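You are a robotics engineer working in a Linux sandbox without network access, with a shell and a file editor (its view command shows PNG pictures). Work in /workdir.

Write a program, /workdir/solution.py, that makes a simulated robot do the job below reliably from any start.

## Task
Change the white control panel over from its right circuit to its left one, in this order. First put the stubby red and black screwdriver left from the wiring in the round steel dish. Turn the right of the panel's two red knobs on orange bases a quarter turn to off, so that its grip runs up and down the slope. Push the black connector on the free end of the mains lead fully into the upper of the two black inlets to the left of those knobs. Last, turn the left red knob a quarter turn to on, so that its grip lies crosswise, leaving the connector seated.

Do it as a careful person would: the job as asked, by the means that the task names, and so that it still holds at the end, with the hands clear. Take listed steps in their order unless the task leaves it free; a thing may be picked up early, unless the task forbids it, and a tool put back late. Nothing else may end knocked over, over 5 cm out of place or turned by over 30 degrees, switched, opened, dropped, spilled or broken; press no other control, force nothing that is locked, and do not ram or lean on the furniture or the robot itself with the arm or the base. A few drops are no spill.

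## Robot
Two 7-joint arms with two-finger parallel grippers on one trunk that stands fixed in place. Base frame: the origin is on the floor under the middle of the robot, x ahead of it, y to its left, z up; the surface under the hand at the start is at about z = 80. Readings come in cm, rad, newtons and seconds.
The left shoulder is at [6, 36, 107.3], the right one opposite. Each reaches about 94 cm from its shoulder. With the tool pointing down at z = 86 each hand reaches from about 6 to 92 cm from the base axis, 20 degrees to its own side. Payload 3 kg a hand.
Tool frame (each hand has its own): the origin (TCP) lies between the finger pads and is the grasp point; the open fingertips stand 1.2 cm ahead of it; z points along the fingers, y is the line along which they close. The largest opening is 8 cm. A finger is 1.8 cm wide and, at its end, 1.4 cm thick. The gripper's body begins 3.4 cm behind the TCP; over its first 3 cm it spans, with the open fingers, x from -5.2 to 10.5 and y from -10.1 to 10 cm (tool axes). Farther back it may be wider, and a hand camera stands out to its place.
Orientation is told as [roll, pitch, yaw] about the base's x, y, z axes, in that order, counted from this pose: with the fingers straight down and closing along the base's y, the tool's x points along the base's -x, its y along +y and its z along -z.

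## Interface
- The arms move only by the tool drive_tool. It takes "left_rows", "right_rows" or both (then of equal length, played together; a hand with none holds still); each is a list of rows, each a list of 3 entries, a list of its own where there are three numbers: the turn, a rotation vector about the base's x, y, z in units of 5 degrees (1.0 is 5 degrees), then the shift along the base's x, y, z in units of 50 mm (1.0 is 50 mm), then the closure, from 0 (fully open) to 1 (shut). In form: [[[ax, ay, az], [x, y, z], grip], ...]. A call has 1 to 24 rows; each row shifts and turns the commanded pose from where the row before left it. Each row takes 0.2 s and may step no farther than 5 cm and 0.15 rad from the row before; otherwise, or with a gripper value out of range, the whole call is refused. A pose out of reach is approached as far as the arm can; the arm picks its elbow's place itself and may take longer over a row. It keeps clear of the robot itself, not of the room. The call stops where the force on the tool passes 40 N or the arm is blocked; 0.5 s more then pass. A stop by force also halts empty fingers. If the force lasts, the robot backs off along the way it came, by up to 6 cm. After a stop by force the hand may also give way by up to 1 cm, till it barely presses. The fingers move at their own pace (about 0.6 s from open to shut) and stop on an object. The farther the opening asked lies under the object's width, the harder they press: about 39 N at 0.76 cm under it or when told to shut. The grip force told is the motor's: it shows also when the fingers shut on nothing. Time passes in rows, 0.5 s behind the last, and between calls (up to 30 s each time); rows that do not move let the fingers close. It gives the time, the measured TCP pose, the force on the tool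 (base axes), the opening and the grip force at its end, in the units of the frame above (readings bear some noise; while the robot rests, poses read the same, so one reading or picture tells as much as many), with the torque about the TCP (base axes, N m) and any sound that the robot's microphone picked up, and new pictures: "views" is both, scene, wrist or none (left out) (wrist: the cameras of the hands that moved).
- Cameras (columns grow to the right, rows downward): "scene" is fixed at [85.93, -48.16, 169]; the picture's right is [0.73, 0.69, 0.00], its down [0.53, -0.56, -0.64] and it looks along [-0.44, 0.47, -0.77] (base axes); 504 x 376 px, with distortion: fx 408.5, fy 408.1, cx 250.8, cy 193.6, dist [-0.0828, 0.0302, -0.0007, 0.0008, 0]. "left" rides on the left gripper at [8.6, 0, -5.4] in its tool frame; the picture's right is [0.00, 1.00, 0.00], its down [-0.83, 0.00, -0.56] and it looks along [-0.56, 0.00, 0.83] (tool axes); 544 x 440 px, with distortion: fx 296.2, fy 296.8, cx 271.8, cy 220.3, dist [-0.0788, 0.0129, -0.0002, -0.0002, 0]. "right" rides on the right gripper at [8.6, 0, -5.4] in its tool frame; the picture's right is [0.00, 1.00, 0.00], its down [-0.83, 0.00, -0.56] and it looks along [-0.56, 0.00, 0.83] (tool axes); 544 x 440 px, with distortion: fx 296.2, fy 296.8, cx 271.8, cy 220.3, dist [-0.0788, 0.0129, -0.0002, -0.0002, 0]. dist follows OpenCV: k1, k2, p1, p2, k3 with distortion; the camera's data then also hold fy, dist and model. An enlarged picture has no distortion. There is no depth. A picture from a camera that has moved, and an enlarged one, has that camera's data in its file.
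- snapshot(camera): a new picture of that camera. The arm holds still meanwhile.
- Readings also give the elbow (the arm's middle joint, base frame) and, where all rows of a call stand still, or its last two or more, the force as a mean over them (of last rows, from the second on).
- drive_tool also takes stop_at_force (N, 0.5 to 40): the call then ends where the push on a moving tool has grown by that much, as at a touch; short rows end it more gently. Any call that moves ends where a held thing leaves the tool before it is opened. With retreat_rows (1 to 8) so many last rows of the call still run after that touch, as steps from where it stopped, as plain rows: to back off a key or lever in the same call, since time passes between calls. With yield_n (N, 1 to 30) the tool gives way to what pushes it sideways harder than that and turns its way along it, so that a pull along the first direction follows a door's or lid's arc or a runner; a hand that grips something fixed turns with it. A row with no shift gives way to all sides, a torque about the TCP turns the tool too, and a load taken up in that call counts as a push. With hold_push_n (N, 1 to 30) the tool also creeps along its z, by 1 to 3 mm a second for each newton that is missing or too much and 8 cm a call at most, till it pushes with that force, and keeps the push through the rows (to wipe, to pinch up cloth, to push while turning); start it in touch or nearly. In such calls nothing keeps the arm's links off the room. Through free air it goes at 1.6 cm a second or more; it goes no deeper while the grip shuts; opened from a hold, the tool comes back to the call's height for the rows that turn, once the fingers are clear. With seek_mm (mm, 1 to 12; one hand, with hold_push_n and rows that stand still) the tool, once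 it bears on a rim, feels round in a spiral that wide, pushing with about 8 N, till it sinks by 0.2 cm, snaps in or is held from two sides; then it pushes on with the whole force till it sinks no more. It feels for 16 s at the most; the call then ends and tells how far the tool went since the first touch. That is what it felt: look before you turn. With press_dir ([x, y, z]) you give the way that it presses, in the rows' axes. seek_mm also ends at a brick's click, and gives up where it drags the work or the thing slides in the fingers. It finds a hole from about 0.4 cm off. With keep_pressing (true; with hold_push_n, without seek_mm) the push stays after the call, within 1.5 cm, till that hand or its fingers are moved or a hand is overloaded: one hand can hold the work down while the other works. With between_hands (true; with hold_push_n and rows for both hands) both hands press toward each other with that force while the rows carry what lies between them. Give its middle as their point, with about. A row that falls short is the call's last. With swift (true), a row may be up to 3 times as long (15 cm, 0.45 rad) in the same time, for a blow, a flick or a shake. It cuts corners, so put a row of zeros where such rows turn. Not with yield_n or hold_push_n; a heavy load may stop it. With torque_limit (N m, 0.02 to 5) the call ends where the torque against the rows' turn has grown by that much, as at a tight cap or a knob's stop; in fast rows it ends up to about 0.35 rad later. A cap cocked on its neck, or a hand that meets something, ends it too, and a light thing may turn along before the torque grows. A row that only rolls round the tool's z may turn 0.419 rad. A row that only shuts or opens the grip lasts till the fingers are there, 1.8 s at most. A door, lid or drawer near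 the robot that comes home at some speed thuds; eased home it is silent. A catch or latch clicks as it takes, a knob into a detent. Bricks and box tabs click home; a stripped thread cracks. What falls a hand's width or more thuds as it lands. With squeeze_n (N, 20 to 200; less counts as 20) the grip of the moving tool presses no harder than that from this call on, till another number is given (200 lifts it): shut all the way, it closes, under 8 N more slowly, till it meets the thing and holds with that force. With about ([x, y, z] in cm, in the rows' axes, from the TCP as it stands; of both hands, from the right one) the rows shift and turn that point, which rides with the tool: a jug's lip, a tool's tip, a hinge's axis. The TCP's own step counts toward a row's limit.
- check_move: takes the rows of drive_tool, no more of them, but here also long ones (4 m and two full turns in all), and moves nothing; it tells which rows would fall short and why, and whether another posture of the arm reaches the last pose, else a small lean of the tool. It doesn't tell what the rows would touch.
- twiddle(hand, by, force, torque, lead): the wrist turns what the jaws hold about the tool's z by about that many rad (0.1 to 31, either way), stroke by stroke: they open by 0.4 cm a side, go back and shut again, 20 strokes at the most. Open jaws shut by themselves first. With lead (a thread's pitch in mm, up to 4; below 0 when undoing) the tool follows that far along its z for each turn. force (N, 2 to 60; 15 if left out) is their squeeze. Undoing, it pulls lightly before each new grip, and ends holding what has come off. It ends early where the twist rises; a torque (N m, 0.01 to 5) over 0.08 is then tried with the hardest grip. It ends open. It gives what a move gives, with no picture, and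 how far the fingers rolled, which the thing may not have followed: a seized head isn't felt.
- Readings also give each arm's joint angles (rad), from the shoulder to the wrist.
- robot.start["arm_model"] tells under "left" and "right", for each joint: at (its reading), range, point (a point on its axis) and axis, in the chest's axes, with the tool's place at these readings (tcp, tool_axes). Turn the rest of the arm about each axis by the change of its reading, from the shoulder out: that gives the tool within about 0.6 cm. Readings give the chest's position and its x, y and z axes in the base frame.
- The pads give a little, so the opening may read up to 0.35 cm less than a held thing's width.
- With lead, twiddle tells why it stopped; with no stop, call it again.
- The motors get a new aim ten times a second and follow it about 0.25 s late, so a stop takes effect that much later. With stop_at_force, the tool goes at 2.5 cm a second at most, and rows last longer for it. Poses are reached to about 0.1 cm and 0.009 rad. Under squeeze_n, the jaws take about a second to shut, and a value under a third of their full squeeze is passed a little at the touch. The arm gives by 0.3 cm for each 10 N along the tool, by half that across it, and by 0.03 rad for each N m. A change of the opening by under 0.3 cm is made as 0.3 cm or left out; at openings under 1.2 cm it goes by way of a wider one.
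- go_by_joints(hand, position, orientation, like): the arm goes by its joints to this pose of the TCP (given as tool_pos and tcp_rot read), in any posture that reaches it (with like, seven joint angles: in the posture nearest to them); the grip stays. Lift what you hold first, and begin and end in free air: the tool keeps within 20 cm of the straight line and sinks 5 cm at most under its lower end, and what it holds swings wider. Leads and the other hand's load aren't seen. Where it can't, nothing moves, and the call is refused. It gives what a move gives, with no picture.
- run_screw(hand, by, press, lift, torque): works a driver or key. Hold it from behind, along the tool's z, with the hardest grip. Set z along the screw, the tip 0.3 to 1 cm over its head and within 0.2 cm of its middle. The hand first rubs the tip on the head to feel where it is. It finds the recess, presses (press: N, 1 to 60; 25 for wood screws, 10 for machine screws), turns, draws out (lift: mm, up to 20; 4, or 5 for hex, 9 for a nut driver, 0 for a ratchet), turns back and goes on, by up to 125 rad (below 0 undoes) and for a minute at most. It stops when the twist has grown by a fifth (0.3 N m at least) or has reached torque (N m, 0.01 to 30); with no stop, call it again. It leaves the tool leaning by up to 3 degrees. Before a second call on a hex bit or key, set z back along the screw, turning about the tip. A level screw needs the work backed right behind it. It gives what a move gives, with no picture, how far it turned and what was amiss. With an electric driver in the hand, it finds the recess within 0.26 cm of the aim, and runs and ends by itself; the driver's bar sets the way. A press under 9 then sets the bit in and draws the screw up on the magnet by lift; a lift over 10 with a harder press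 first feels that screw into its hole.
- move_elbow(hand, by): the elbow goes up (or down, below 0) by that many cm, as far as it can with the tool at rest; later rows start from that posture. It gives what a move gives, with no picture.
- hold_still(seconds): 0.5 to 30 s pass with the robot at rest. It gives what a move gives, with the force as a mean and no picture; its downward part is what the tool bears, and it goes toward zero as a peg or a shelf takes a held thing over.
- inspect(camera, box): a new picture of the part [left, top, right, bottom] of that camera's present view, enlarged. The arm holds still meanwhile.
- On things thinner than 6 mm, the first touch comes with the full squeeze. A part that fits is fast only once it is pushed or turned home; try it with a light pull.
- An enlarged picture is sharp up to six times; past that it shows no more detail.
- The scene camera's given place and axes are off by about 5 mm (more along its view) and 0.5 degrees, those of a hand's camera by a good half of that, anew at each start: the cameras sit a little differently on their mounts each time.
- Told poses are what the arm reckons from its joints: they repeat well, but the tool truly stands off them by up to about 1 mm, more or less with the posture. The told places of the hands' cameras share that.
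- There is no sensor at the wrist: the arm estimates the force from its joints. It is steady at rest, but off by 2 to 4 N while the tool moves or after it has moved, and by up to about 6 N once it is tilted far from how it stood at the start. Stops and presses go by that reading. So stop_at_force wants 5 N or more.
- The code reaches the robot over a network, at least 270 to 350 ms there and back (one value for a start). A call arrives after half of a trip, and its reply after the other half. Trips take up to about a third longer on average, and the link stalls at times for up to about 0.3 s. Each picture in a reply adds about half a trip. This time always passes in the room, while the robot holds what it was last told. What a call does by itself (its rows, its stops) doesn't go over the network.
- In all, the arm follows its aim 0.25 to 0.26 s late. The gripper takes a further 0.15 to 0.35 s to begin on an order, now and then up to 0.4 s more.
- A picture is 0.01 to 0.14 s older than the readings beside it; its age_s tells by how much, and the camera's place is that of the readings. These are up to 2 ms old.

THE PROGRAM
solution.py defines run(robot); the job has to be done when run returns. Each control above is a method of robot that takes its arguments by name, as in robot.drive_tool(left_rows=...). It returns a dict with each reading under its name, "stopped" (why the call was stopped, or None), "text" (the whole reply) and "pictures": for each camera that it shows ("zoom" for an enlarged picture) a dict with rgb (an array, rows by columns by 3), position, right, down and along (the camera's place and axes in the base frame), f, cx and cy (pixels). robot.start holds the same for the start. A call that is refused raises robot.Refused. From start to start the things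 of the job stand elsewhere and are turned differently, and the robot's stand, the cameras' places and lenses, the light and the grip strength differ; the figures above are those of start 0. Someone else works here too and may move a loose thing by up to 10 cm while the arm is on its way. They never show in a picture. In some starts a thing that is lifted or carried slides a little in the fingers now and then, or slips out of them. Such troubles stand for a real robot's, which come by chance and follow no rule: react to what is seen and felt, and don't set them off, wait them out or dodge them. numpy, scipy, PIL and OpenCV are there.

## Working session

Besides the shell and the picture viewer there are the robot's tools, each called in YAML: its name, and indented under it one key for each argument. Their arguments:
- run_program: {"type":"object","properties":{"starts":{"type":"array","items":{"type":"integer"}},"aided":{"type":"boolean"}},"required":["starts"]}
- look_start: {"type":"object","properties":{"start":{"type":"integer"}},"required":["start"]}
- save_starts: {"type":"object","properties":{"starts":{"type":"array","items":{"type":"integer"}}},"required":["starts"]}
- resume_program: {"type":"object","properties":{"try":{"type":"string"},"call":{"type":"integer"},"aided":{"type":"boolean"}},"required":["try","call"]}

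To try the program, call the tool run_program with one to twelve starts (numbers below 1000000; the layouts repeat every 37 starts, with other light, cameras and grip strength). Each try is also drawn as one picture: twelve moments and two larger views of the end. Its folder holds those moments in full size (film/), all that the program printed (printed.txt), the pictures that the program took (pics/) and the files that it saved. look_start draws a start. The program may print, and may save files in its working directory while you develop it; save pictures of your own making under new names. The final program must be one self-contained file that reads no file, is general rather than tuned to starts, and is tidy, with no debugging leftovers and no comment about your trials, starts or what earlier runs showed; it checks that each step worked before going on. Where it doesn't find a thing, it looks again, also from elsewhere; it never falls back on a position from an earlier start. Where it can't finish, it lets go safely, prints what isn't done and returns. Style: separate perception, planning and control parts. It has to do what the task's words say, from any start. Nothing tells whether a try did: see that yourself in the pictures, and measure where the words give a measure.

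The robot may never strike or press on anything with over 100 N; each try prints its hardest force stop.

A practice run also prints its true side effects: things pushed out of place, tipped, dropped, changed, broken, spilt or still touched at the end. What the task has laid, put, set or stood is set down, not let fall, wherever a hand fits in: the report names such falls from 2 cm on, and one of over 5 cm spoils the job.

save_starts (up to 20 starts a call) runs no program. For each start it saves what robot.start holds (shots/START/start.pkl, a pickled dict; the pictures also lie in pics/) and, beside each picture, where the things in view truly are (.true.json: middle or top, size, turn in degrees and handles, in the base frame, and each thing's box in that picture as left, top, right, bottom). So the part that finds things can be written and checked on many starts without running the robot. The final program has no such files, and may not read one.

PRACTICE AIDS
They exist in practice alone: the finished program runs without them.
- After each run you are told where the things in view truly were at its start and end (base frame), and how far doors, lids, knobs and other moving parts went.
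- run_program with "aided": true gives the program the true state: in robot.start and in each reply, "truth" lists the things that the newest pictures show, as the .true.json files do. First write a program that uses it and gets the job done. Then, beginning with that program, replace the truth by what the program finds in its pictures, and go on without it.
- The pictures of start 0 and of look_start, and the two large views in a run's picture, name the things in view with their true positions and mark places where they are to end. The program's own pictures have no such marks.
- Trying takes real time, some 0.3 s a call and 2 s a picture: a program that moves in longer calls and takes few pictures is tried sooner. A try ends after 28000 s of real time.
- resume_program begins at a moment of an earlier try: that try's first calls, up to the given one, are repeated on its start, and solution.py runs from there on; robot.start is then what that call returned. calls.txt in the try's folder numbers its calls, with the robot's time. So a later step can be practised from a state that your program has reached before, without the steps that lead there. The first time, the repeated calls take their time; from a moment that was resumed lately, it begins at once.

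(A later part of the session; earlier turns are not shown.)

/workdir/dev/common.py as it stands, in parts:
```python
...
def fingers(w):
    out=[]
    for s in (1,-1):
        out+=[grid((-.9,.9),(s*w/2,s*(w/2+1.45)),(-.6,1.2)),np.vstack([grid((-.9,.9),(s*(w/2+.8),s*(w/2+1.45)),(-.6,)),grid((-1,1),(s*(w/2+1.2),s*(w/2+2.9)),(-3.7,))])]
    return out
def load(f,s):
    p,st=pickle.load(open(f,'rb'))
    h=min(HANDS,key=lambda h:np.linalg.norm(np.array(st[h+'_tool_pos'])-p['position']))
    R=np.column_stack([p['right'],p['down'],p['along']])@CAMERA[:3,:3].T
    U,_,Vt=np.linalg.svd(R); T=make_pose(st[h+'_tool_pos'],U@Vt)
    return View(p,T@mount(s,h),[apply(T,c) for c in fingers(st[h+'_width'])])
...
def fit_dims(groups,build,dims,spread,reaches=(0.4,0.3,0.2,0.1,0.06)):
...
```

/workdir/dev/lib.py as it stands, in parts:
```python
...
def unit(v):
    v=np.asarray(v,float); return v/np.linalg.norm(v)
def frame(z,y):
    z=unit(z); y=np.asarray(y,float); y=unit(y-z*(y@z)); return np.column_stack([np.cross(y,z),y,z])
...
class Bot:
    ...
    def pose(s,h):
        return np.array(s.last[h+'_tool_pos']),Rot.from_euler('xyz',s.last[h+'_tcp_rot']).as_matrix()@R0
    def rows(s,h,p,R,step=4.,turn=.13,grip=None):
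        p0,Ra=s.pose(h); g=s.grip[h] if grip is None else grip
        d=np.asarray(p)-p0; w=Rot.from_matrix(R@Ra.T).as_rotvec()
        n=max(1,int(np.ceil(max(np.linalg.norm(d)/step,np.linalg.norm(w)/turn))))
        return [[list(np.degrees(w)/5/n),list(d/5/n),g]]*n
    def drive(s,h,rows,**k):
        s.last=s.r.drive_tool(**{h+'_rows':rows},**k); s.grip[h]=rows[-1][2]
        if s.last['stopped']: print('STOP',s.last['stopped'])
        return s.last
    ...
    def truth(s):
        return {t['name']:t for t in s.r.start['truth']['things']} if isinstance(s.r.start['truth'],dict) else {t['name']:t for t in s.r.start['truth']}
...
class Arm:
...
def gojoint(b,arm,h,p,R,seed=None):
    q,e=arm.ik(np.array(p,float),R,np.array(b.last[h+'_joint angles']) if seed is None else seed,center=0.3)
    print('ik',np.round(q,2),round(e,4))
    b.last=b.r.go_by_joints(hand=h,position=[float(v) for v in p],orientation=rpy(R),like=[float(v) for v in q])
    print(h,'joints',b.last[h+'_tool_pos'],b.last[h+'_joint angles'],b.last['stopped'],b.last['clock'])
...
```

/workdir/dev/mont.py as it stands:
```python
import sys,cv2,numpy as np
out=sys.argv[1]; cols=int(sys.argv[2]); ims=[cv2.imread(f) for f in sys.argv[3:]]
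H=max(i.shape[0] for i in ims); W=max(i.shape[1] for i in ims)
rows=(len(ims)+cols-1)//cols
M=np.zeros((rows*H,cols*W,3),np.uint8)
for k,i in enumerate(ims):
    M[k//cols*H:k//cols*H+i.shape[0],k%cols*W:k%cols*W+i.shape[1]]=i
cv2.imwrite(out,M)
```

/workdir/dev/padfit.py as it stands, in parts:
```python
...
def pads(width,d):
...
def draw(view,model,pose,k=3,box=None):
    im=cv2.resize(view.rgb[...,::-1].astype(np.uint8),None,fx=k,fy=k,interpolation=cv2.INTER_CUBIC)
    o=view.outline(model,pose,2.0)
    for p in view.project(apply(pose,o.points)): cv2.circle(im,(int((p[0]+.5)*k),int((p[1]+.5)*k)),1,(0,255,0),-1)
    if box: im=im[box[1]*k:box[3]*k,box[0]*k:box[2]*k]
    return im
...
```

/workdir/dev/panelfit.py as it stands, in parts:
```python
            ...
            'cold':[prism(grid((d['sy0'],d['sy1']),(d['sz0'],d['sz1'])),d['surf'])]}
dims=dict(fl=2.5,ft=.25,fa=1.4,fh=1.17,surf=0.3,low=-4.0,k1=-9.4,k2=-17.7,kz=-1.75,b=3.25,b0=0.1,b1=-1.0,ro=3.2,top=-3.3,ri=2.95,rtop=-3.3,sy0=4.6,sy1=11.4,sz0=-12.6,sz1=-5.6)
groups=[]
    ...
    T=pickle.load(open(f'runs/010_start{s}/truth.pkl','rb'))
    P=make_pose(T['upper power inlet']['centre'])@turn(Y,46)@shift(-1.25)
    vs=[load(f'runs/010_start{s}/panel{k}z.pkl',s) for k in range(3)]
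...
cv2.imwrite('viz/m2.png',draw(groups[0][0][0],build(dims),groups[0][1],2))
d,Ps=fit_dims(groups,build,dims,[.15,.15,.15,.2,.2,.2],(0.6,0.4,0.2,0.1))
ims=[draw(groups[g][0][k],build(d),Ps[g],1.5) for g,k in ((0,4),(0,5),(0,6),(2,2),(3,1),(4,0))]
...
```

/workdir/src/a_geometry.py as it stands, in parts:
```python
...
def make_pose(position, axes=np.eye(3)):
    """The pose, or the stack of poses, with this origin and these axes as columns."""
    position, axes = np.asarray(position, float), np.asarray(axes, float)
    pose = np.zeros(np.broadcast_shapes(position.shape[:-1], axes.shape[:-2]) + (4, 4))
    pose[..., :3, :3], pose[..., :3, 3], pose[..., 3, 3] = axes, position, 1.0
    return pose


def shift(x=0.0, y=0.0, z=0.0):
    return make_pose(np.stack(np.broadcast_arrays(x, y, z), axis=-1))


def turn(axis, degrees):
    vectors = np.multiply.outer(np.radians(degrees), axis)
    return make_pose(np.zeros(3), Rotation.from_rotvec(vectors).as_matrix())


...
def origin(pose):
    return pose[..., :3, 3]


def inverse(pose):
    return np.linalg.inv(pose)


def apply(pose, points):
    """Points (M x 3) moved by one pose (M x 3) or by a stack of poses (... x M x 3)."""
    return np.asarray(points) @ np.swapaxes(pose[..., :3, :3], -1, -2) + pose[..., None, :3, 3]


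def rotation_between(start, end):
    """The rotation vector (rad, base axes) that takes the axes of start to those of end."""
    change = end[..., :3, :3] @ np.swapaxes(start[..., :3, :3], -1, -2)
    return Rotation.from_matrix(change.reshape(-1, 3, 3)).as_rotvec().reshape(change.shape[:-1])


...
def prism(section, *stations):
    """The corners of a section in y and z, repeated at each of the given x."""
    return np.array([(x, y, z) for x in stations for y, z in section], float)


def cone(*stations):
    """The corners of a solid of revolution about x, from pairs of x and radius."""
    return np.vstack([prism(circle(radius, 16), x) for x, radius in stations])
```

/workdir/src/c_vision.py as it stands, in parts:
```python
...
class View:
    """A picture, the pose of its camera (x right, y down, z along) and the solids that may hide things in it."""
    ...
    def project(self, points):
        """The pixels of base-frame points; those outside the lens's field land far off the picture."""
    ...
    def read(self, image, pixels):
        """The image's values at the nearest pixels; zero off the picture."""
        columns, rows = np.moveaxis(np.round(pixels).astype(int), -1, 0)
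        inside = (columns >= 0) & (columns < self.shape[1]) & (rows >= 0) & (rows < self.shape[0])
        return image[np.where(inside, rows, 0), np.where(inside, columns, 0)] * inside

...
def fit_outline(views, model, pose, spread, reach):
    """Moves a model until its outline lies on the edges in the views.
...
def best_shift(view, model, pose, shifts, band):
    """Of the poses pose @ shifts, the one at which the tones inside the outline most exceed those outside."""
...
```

View /workdir/viz/m.png

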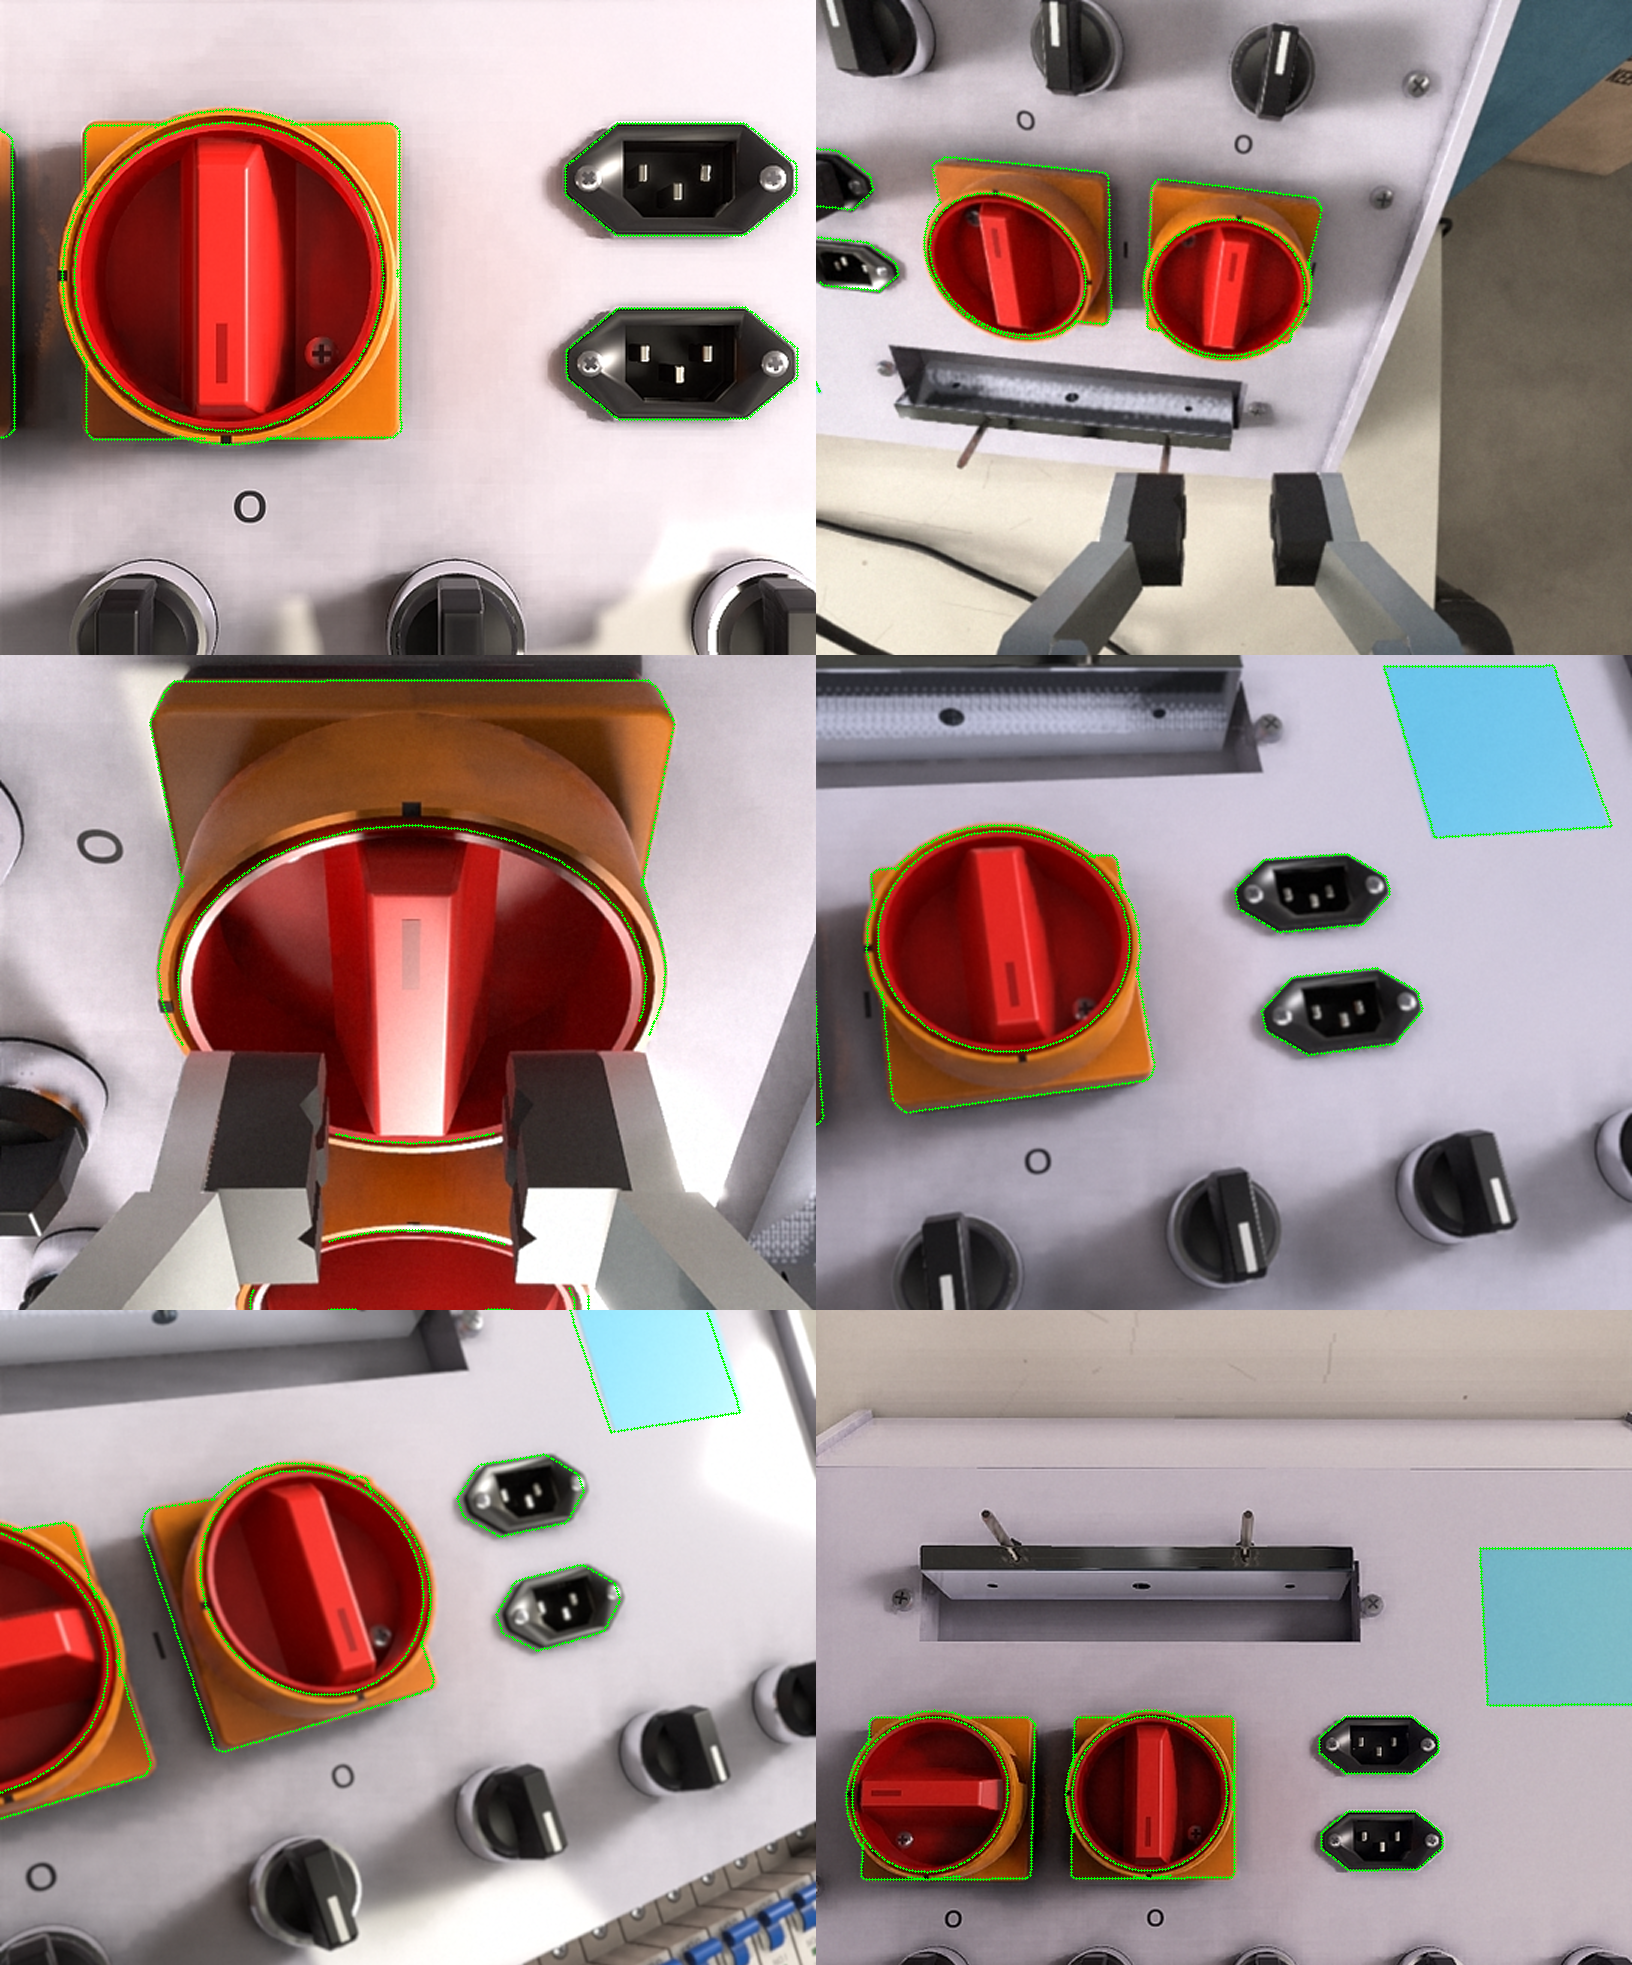

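```bash
cd /workdir; sed -i 's/shift(-1.25)/shift(-1.05)/; s/\[.15,.15,.15,.2,.2,.2\],(0.6,0.4,0.2,0.1)/[.1,.1,.1,.02,.02,.02],(0.4,0.2,0.1)/; s/top=-3.3,ri=2.95,rtop=-3.3/top=-2.8,ri=2.92,rtop=-2.9/' dev/panelfit.py; python dev/panelfit.py > viz/panel.txt &
cat > dev/confit.py <<'EOF'
exec(open('dev/common.py').read())
def mirror(pts): return [(a*y,b*z) for y,z in pts for a in(1,-1) for b in (1,-1)]
def build(d):
    r=d['r']; w,h=d['w'],d['h']
    body=np.vstack([prism(mirror([(w,h-r),(w-r,h)]),d['a0']+r,d['a1']-r),prism(mirror([(w-r,h-r)]),d['a0'],d['a1'])])
    nose=prism([(s*y,z) for s in (1,-1) for y,z in ((d['nw'],-d['nh']),(d['nw'],d['nh']-d['c']),(d['nw']-d['c'],d['nh']))],d['a1'],3.25)
    return {'dark':[body,nose,cone((d['a0'],d['r0']),(d['c1'],d['r1'])),cone((d['c1'],d['rl']),(-4.2,d['rl']))]}
dims=dict(r=.12,w=1.37,h=1.0,a0=-1.45,a1=1.5,nw=1.13,nh=.8,c=.45,r0=.85,r1=.5,c1=-3.25,rl=.33)
n=turn(Y,46)
G=[([load('runs/004_start0/c_con_z.pkl',0),load('runs/004_start0/d_con_z.pkl',0)],make_pose([47.8,24.4,81.0])@turn(Z,90)),
   ([load('runs/007_start0/a6z.pkl',0)],make_pose([73.45,-4.95,103.6])@n),
   ([load('runs/007_start0/a4z.pkl',0)],make_pose([52,6,102.])@turn(Z,-35)@turn(X,-20)@turn(Z,90)),
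   ([load('runs/007_start0/b2z.pkl',0)],make_pose([52,6,102.])@turn(Z,-35)@turn(X,-20)@turn(Z,90))]
p,st=pickle.load(open('runs/007_start0/a6z.pkl','rb'))
T=make_pose(st['right_tool_pos'],Rotation.from_euler('xyz',st['right_tcp_rot']).as_matrix()@np.diag([-1,1,-1.]))
G[1][0][0].obstacles+=[apply(T,c) for c in fingers(2.0)]
d,Ps=fit_dims(G,build,dims,[.1,.1,.1,1,1,1],(0.3,0.2,0.1,0.06))
ims=[draw(v,build(d),P,1.5) for (vs,_),P in zip(G,Ps) for v in vs]
ims=[i[:655,:816] for i in ims]; ims.append(ims[0]*0)
cv2.imwrite('viz/m2.png',np.vstack([np.hstack(ims[k:k+2]) for k in (0,2,4)]))
EOF
sleep 3; python dev/confit.py; wait; cat viz/panel.txt
python dev/mont.py viz/m.png 3 runs/010_start0/sd.png runs/010_start4/sd.png runs/010_start16/sd.png runs/010_start0/dish.png runs/010_start4/dish.png runs/010_start22/dish.png
```

```text
0.3 1.671 {'r': 0.09, 'w': 1.38, 'h': 0.98, 'a0': -1.46, 'a1': 1.49, 'nw': 1.19, 'nh': 0.73, 'c': 0.35, 'r0': 0.79, 'r1': 0.49, 'c1': -3.27, 'rl': 0.29}
0.2 0.703 {'r': 0.14, 'w': 1.38, 'h': 0.96, 'a0': -1.43, 'a1': 1.5, 'nw': 1.17, 'nh': 0.75, 'c': 0.34, 'r0': 0.77, 'r1': 0.49, 'c1': -3.26, 'rl': 0.28}
0.1 0.411 {'r': 0.13, 'w': 1.37, 'h': 0.96, 'a0': -1.43, 'a1': 1.53, 'nw': 1.14, 'nh': 0.75, 'c': 0.23, 'r0': 0.77, 'r1': 0.49, 'c1': -3.26, 'rl': 0.28}
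0.06 0.22 {'r': 0.15, 'w': 1.37, 'h': 0.97, 'a0': -1.42, 'a1': 1.55, 'nw': 1.14, 'nh': 0.74, 'c': 0.3, 'r0': 0.77, 'r1': 0.48, 'c1': -3.25, 'rl': 0.29}
[[-0.007 -0.053 -0.008 -0.03   0.255 -0.287]
 [-0.132  0.048  0.015  0.047  0.081  0.154]
 [-0.002 -0.084  0.159  0.01  -0.08   0.333]
 [-0.061  0.033 -0.111  0.021 -0.197  0.573]]
0.4 0.953 {'fl': 2.47, 'ft': 0.32, 'fa': 1.39, 'fh': 1.2, 'surf': 0.19, 'low': -4.0, 'k1': -9.36, 'k2': -17.6, 'kz': -1.76, 'b': 3.23, 'b0': -0.54, 'b1': -1.18, 'ro': 3.2, 'top': -2.84, 'ri': 2.92, 'rtop': -2.99, 'sy0': 4.74, 'sy1': 11.66, 'sz0': -12.67, 'sz1': -5.71}
0.2 0.896 {'fl': 2.49, 'ft': 0.3, 'fa': 1.39, 'fh': 1.21, 'surf': 0.19, 'low': -4.01, 'k1': -9.37, 'k2': -17.6, 'kz': -1.78, 'b': 3.24, 'b0': -0.65, 'b1': -1.13, 'ro': 3.2, 'top': -2.83, 'ri': 2.92, 'rtop': -2.99, 'sy0': 4.74, 'sy1': 11.7, 'sz0': -12.67, 'sz1': -5.71}
0.1 0.821 {'fl': 2.49, 'ft': 0.31, 'fa': 1.38, 'fh': 1.21, 'surf': 0.19, 'low': -4.01, 'k1': -9.37, 'k2': -17.61, 'kz': -1.78, 'b': 3.25, 'b0': -0.76, 'b1': -1.09, 'ro': 3.2, 'top': -2.82, 'ri': 2.92, 'rtop': -2.97, 'sy0': 4.75, 'sy1': 11.71, 'sz0': -12.68, 'sz1': -5.71}
[[ 0.036 -0.074 -0.005 -0.352  0.033 -0.095]
 [ 0.015 -0.079  0.121 -0.279 -0.014 -0.099]
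 [ 0.031  0.01   0.024 -0.35  -0.018 -0.009]
 [ 0.004 -0.146  0.029 -0.411 -0.014 -0.672]
 [ 0.004 -0.213  0.271 -0.155 -0.328 -0.554]
 [ 0.04  -0.065  0.042 -0.435  0.017 -0.313]]
```

View /workdir/viz/m2.png

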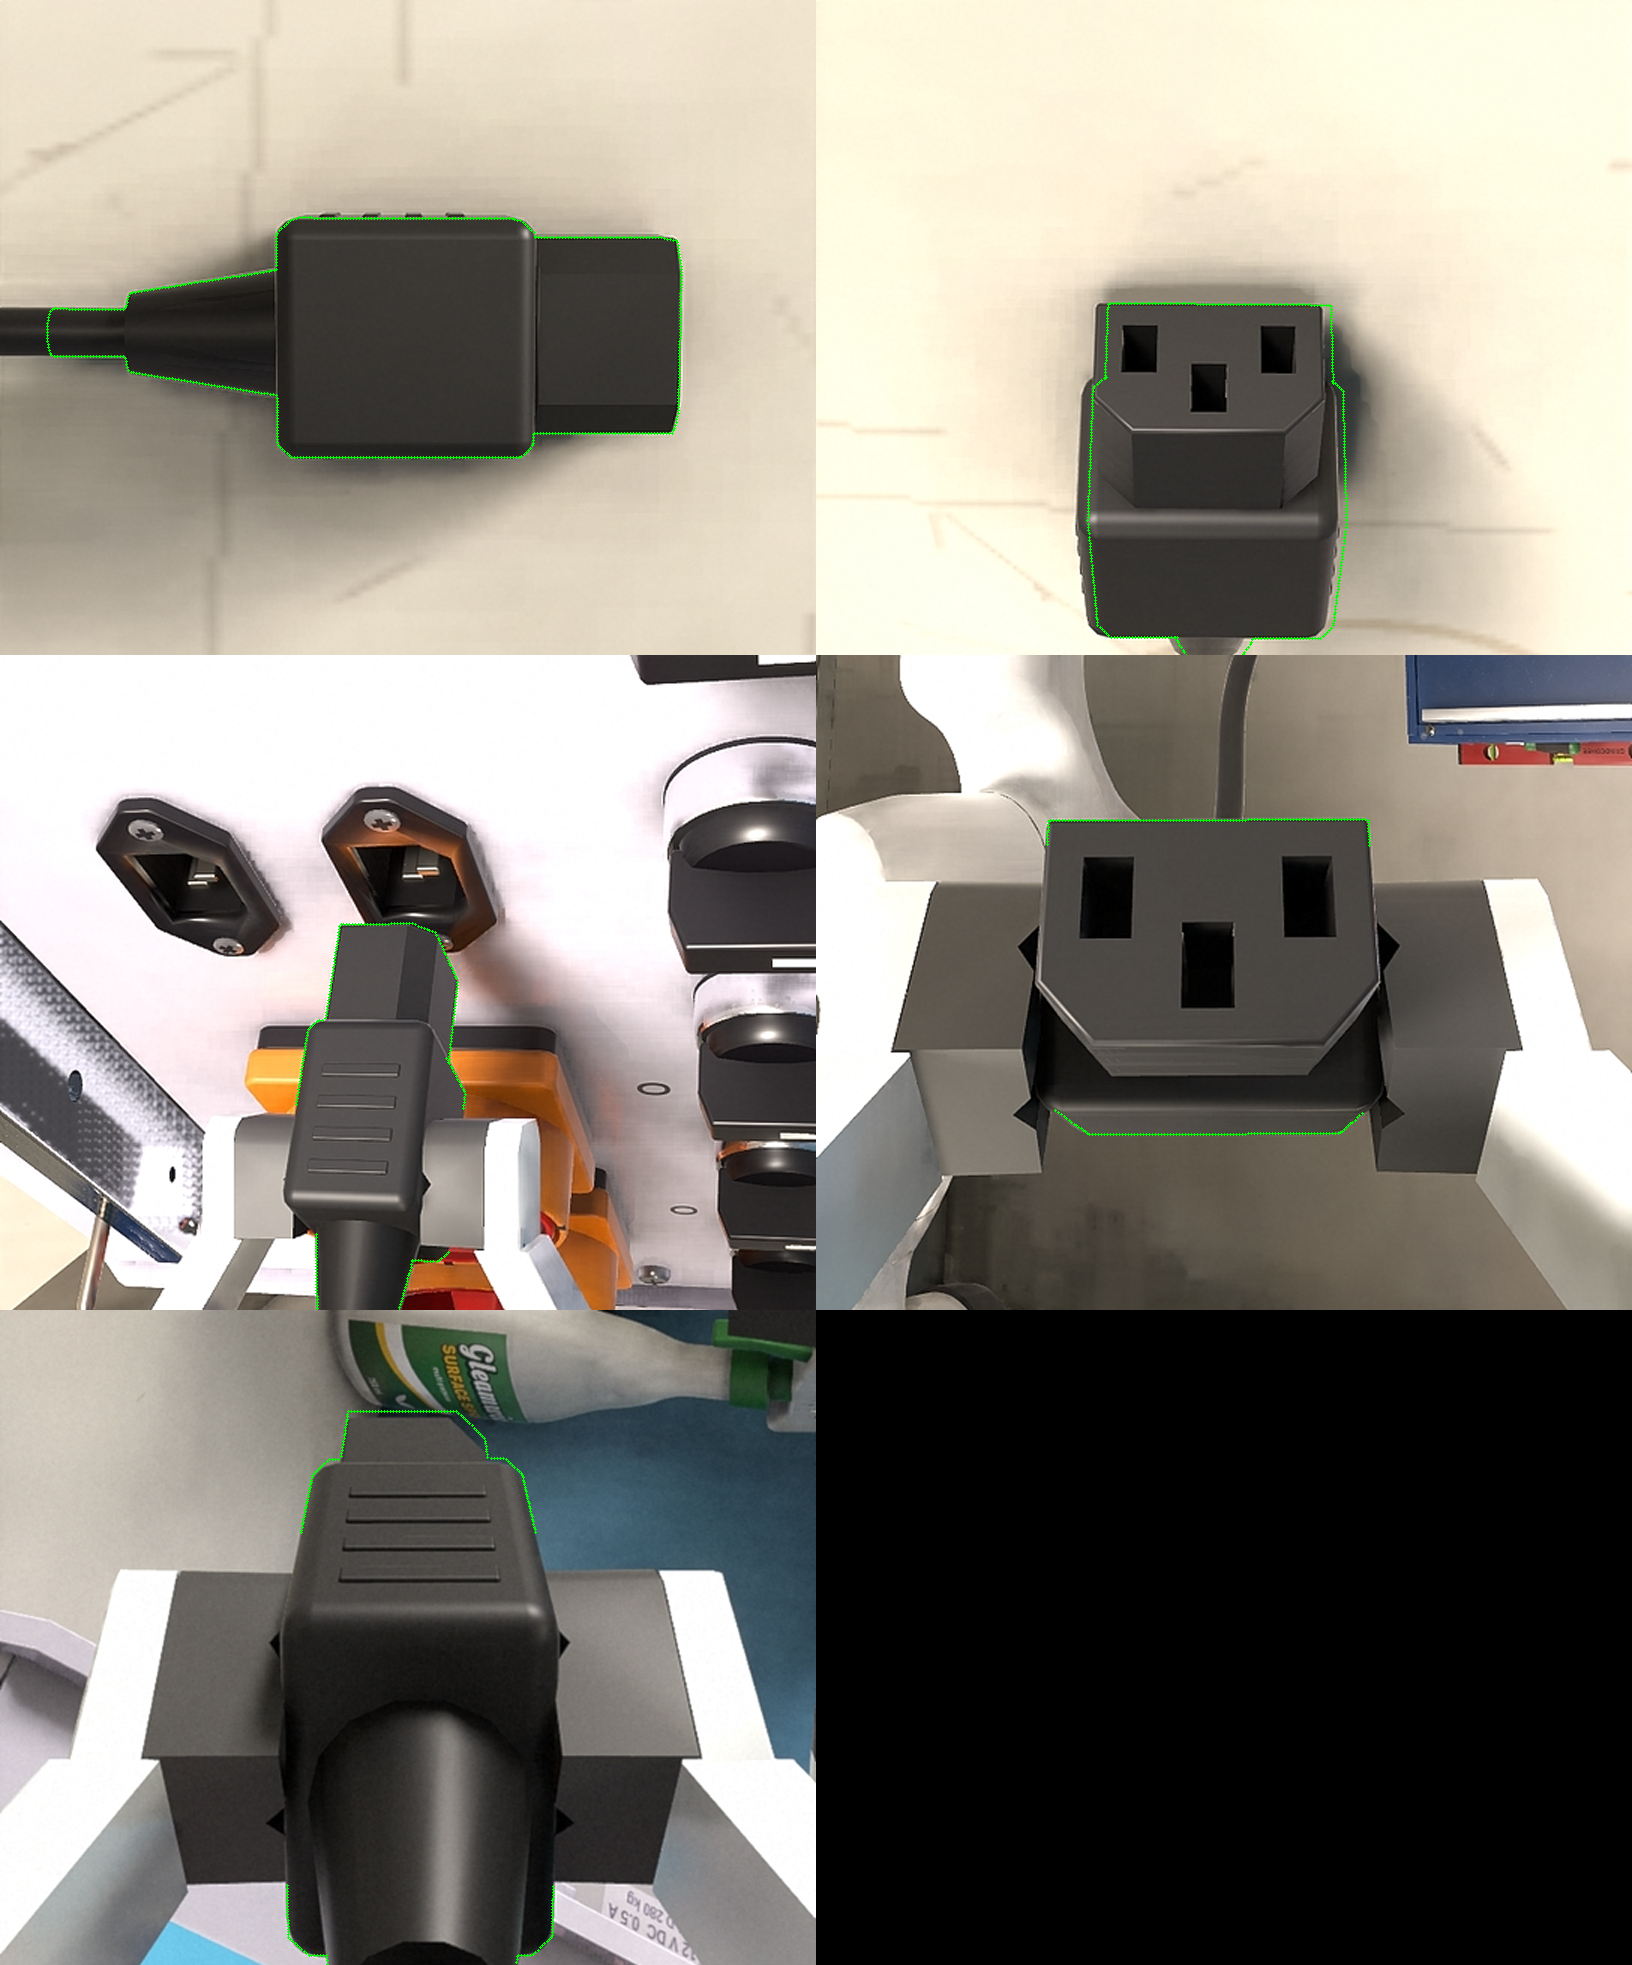

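View /workdir/viz/m.png

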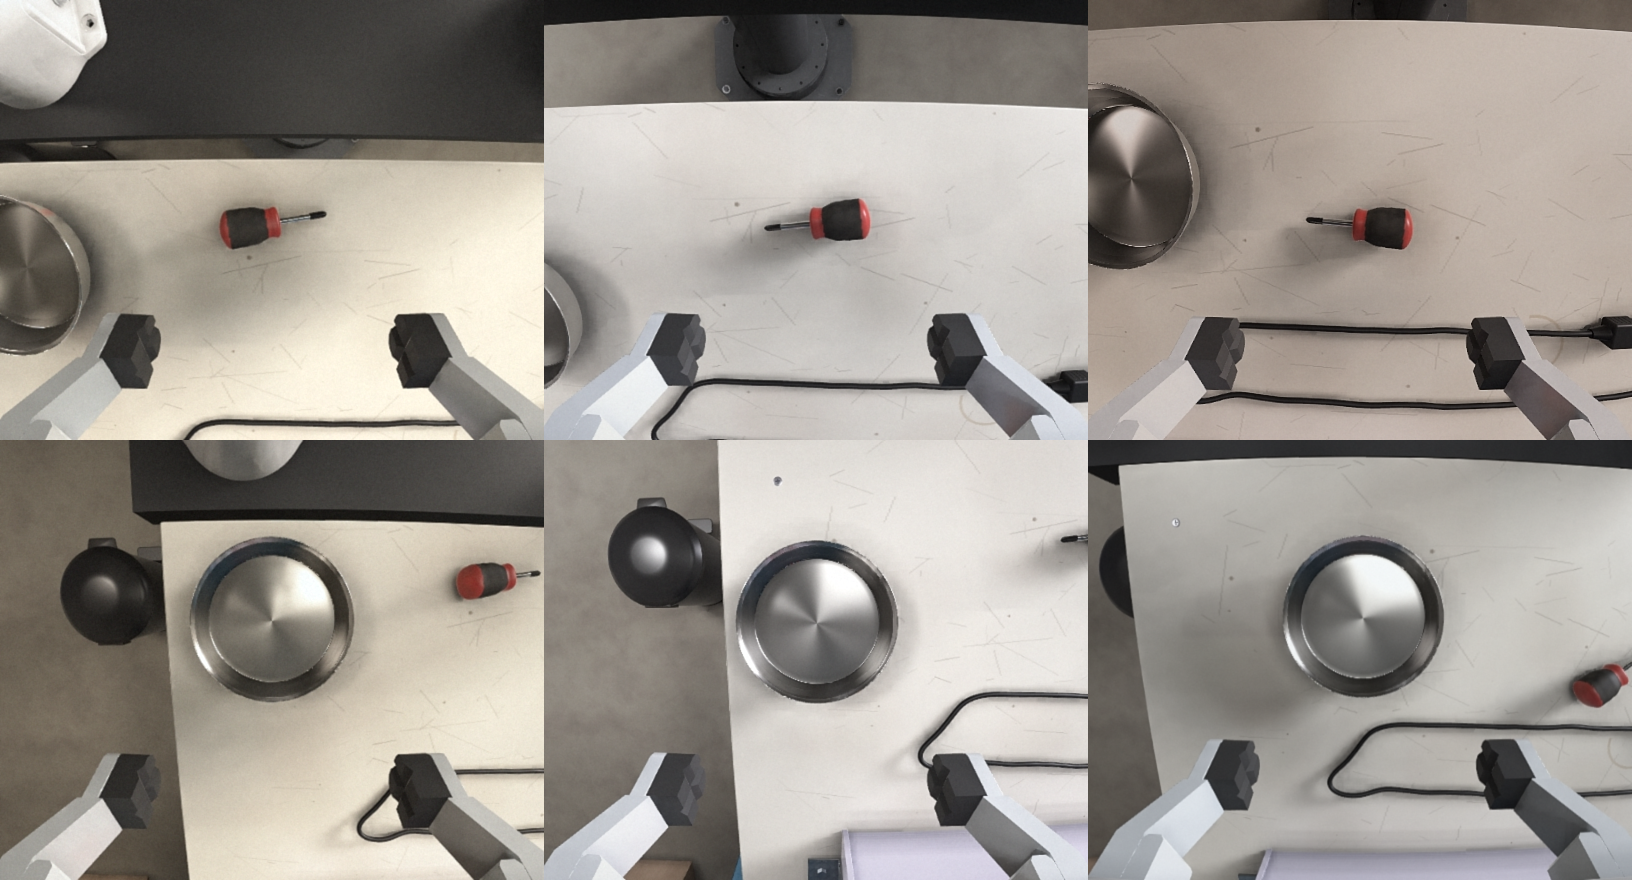

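```bash
cd /workdir; cat > dev/panelfit2.py <<'EOF'
import json
exec(open('dev/panelfit.py').read().split('dims=')[0])
d={'fl': 2.49, 'ft': 0.31, 'fa': 1.38, 'fh': 1.21, 'surf': 0.19, 'low': -4.01, 'k1': -9.37, 'k2': -17.61, 'kz': -1.78, 'b': 3.25, 'b0': -0.4, 'b1': -1.09, 'ro': 3.2, 'top': -2.82, 'ri': 2.92, 'rtop': -2.95, 'sy0': 4.75, 'sy1': 11.73, 'sz0': -12.68, 'sz1': -5.71}
M=build(d); m=pads(8.0,D); out={h:[] for h in HANDS}
for s in range(37):
    st=pickle.load(open(f'shots/{s}/start.pkl','rb'))
    tr=[t for c in ('left','right','scene') for t in json.load(open(f'shots/{s}/pics/000_{c}.true.json'))['things'] if t['name']=='upper power inlet'][0]
    P=make_pose(tr['centre'])@turn(Y,46)@shift(-1.05)
    for h in HANDS:
        p=st['pictures'][h]; v=View(p,np.eye(4))
        f=fit_outline([v],m,best_shift(v,m,np.eye(4),S,0.12),[.3]*6,0.2)
        R=np.column_stack([p['right'],p['down'],p['along']])@CAMERA[:3,:3].T
        U,_,Vt=np.linalg.svd(R); T=make_pose(st[h+'_tool_pos'],U@Vt)
        v=View(p,T@CAMERA@inverse(f.pose),[apply(T,c) for c in fingers(8)])
        g=fit_outline([v],M,P,[1,1,1,2,2,2],0.8)
        if g.edges>120 and f.support>0.7:
            r=np.r_[origin(g.pose)-origin(P),np.degrees(rotation_between(P,g.pose)),np.degrees(rotation_between(np.eye(4),f.pose)),g.support]
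            out[h].append(r)
for h in HANDS:
    a=np.array(out[h]); print(h,len(a),'\n',a.mean(0),'\n',a.std(0))
print(np.array(out['right'])[:12])
EOF
python dev/panelfit2.py
```

```text
left 35 
 [ 0.182 -0.268 -0.196 -0.354 -0.563  0.226  0.015 -0.015  0.004  0.916] 
 [0.149 0.153 0.12  0.334 0.292 0.295 0.01  0.05  0.116 0.044]
right 19 
 [ 0.015 -0.124 -0.038  0.036 -0.269  0.317  0.016 -0.018  0.013  0.963] 
 [0.119 0.126 0.153 0.17  0.274 0.225 0.009 0.063 0.147 0.011]
[[ 0.029 -0.067  0.205  0.135 -0.781  0.263  0.011  0.003  0.055  0.947]
 [ 0.064  0.001 -0.09   0.123 -0.458  0.483  0.015 -0.055 -0.107  0.97 ]
 [-0.107  0.011  0.161  0.114 -0.69   0.409  0.006  0.077  0.221  0.943]
 [ 0.196 -0.196  0.037 -0.273 -0.042 -0.078  0.018  0.014  0.116  0.96 ]
 [-0.164 -0.024 -0.075 -0.184 -0.006  0.323  0.017 -0.126 -0.212  0.977]
 [ 0.059 -0.102  0.158  0.199 -0.473  0.332 -0.005  0.037  0.207  0.98 ]
 [ 0.095 -0.109 -0.244  0.359  0.17   0.701  0.025  0.009  0.132  0.947]
 [ 0.262 -0.441  0.22  -0.223 -0.745 -0.161  0.001 -0.047 -0.035  0.977]
 [ 0.034 -0.166 -0.13   0.168  0.007  0.355  0.03   0.024  0.131  0.963]
 [-0.004 -0.102  0.002 -0.055 -0.018  0.357  0.019 -0.069 -0.117  0.975]
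 [ 0.092 -0.34  -0.102 -0.205 -0.229  0.043  0.014 -0.019  0.063  0.974]
 [-0.057 -0.139 -0.243  0.121 -0.028  0.52   0.01   0.06   0.192  0.959]]
```

```bash
cd /workdir; cat > dev/rect.py <<'EOF'
exec(open('dev/common.py').read())
def rect(v,P,half,res=40,axes=(0,1)):
    n=int(2*half*res); a=(np.arange(n)+.5)/res-half
    pts=np.zeros((n,n,3)); pts[...,axes[0]]=a[None,:]; pts[...,axes[1]]=-a[:,None]
    px=v.project(apply(P,pts.reshape(-1,3))).reshape(n,n,2).astype(np.float32)
    im=cv2.remap(v.rgb[...,::-1],px[...,0],px[...,1],cv2.INTER_CUBIC).clip(0,255).astype(np.uint8)
    for k in range(-int(half),int(half)+1):
        c=int((k+half)*res); col=(0,255,255) if k==0 else (0,200,0)
        im[c%n,::4]=col; im[::4,c%n]=col
    return cv2.resize(im,(540,540),interpolation=cv2.INTER_AREA)
ims=[]
for s in (0,4,16):
    T=pickle.load(open(f'runs/010_start{s}/truth.pkl','rb')); t=T['stubby screwdriver']
    ims.append(rect(load(f'runs/010_start{s}/sd.pkl',s),make_pose(t['centre'])@turn(Z,t['yaw']),6,45))
T=pickle.load(open(f'runs/010_start4/truth.pkl','rb')); t=T['steel parts dish']
v=load('runs/010_start4/dish.pkl',4)
ims+=[rect(v,make_pose(t['centre'])@shift(z=2.1),9,30),rect(v,make_pose(t['centre'])@shift(z=-2.0),9,30)]
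P=make_pose([77.4,-4.9,99.6])@turn(Y,46)@shift(-1.05)
for f,k,x in (('runs/004_start0/b_knob_z.pkl',-9.37,-3.6),('runs/009_start0/k1.pkl',-17.63,-3.6),('runs/009_start0/k1.pkl',-17.63,-4.0),('runs/009_start0/k3.pkl',-9.37,-3.6)):
    ims.append(rect(load(f,0),P@shift(x,k,-1.77),4.5,60,(1,2)))
cv2.imwrite('viz/m.png',np.vstack([np.hstack(ims[k:k+3]) for k in (0,3,6)]))
EOF
python dev/rect.py
```

```text
(no output)
```

View /workdir/viz/m.png

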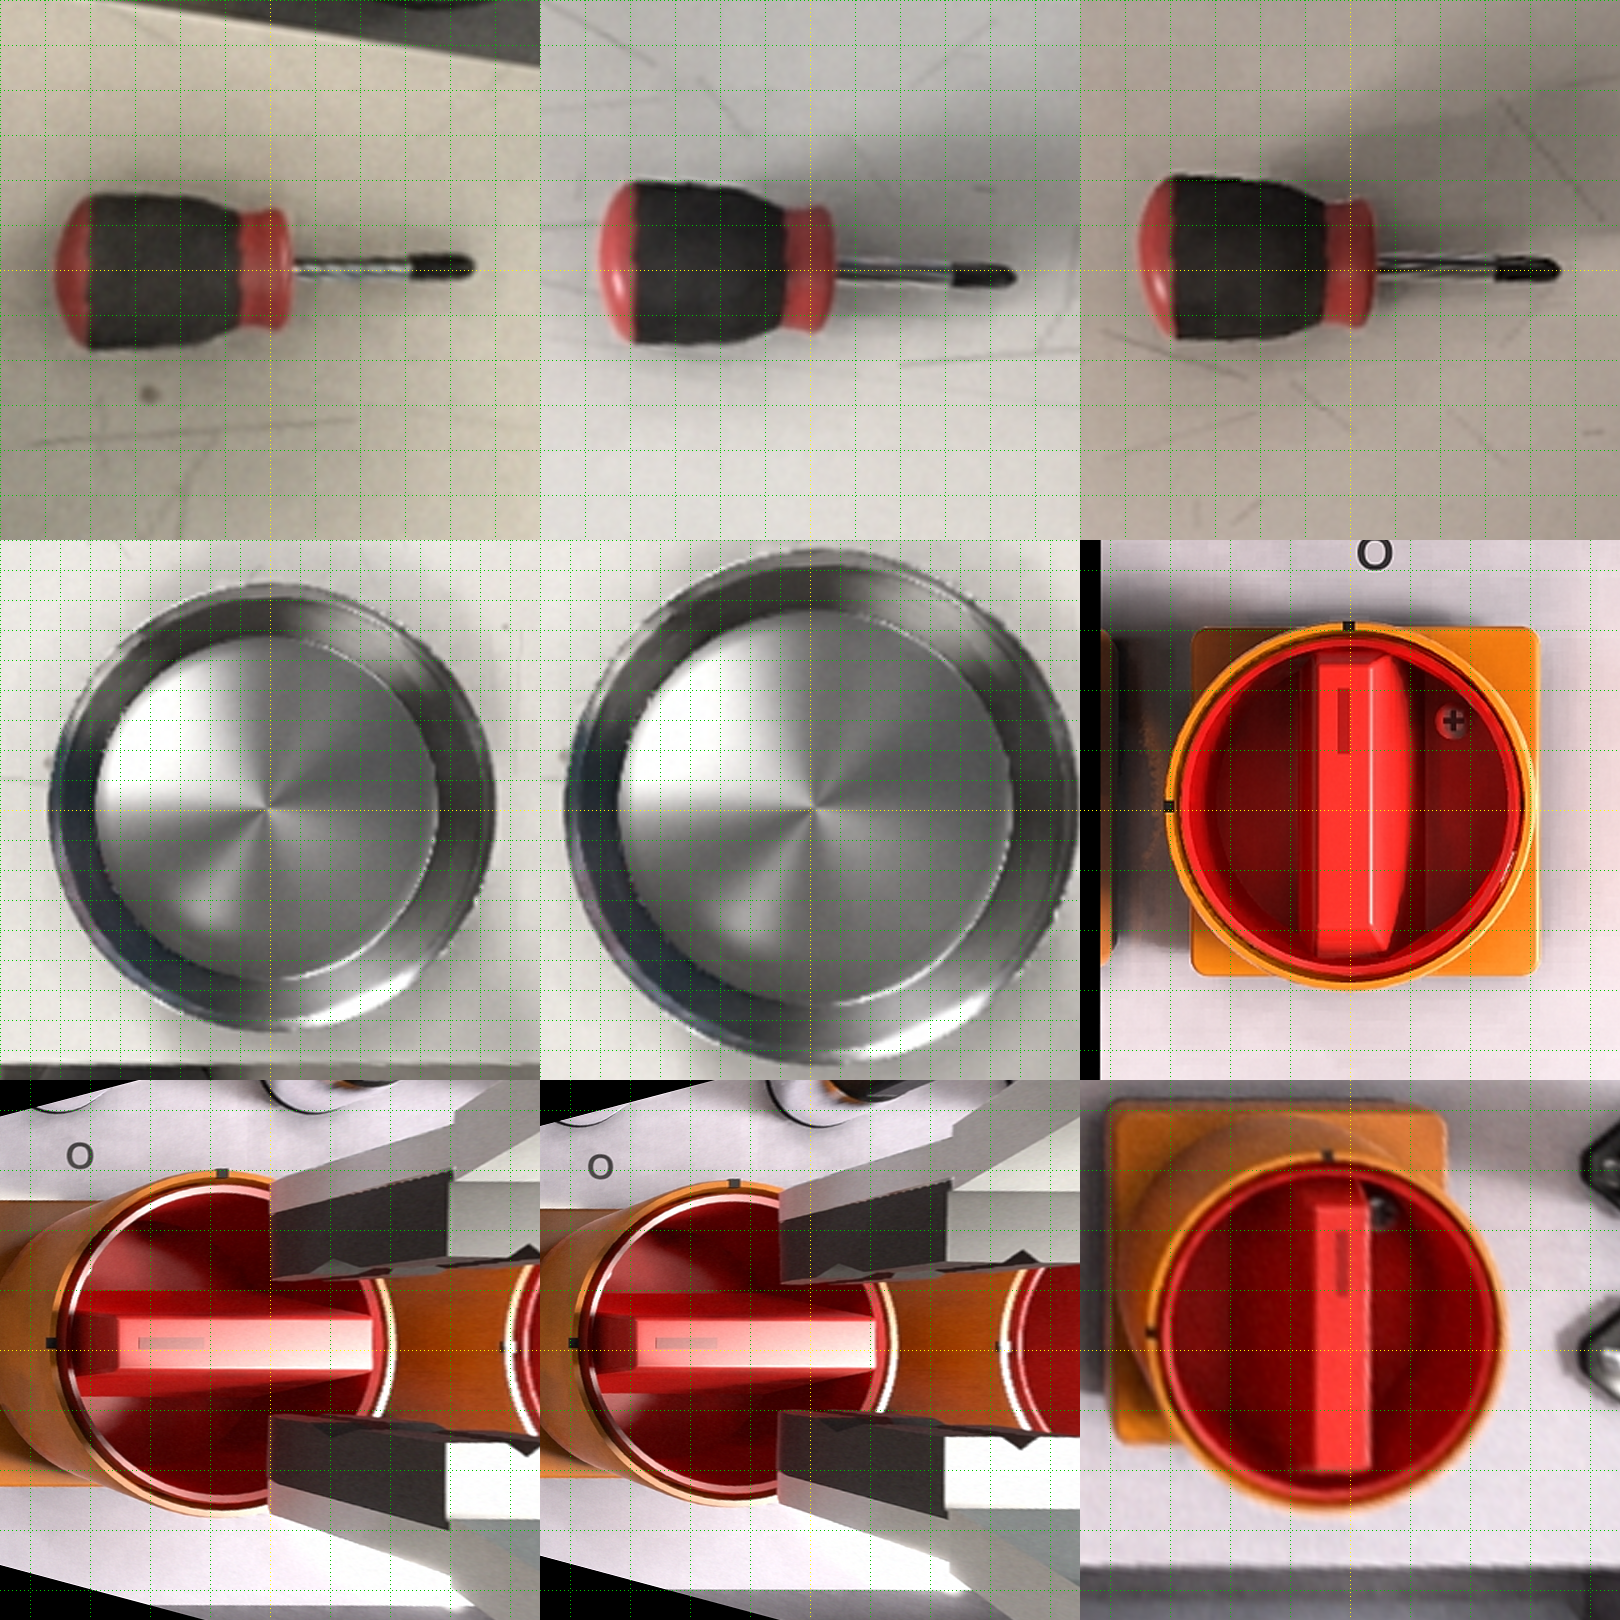

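```bash
cd /workdir; cat > dev/e9.py <<'EOF'
def run(robot):
    b=Bot(robot); arms={h:Arm(robot.start,h) for h in ('left','right')}
    n=unit([np.sin(np.radians(44)),0,-np.cos(np.radians(44))]); Y=np.array([0,1.,0]); u=np.cross(n,Y)
    k=np.array([77.4,-4.9,99.6])-1.05*n-9.37*Y-1.77*u
    R=frame(n,-Y)
    def mv(p,Rr=R,**kw):
        b.drive('right',b.rows('right',p,Rr,step=kw.pop('step',1.0),grip=kw.pop('grip',None)),**kw)
    def rep(tag):
        d=b.pose('right')[0]-k
        print(tag,'x %.2f y %.2f z %.2f'%(d@n,d@Y,d@u),'F',np.round([np.array(b.last['right_ft_force'])@v for v in (n,Y,u)],1),'w',b.last['right_width'],'stop' if b.last['stopped'] else '')
    gojoint(b,arms['right'],'right',k-n*22+[0,0,5],R)
    mv(k-n*6,step=3,grip=1-2.3/8)
    for x in (-4.25,-4.0,-3.75,-3.5,-3.25):
        mv(k+n*x,step=.3,stop_at_force=8); rep('in')
        b.drive('right',[[[0,0,0],[0,0,0],1]]*2); rep('shut')
        b.drive('right',[[[0,0,0],[0,0,0],1-2.3/8]]*2)
    for w,dy,dz in ((2.3,0,0),(2.3,.15,0),(2.3,-.15,0),(2.3,0,.3),(2.3,0,-.3),(2.0,.15,0),(2.0,-.15,0),(2.0,.3,0),(2.0,0,.4),(2.7,0,0)):
        o=dy*Y+dz*u
        mv(k-n*5+o); b.drive('right',[[[0,0,0],[0,0,0],0.5]]);b.drive('right',[[[0,0,0],[0,0,0],1-w/8]]*2)
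        mv(k-n*2.7+o,step=.2,stop_at_force=7); rep('try %.1f %.2f %.2f'%(w,dy,dz))
    mv(k-n*10)
EOF
cat dev/lib.py dev/e9.py > solution.py
```

```text
(no output)
```

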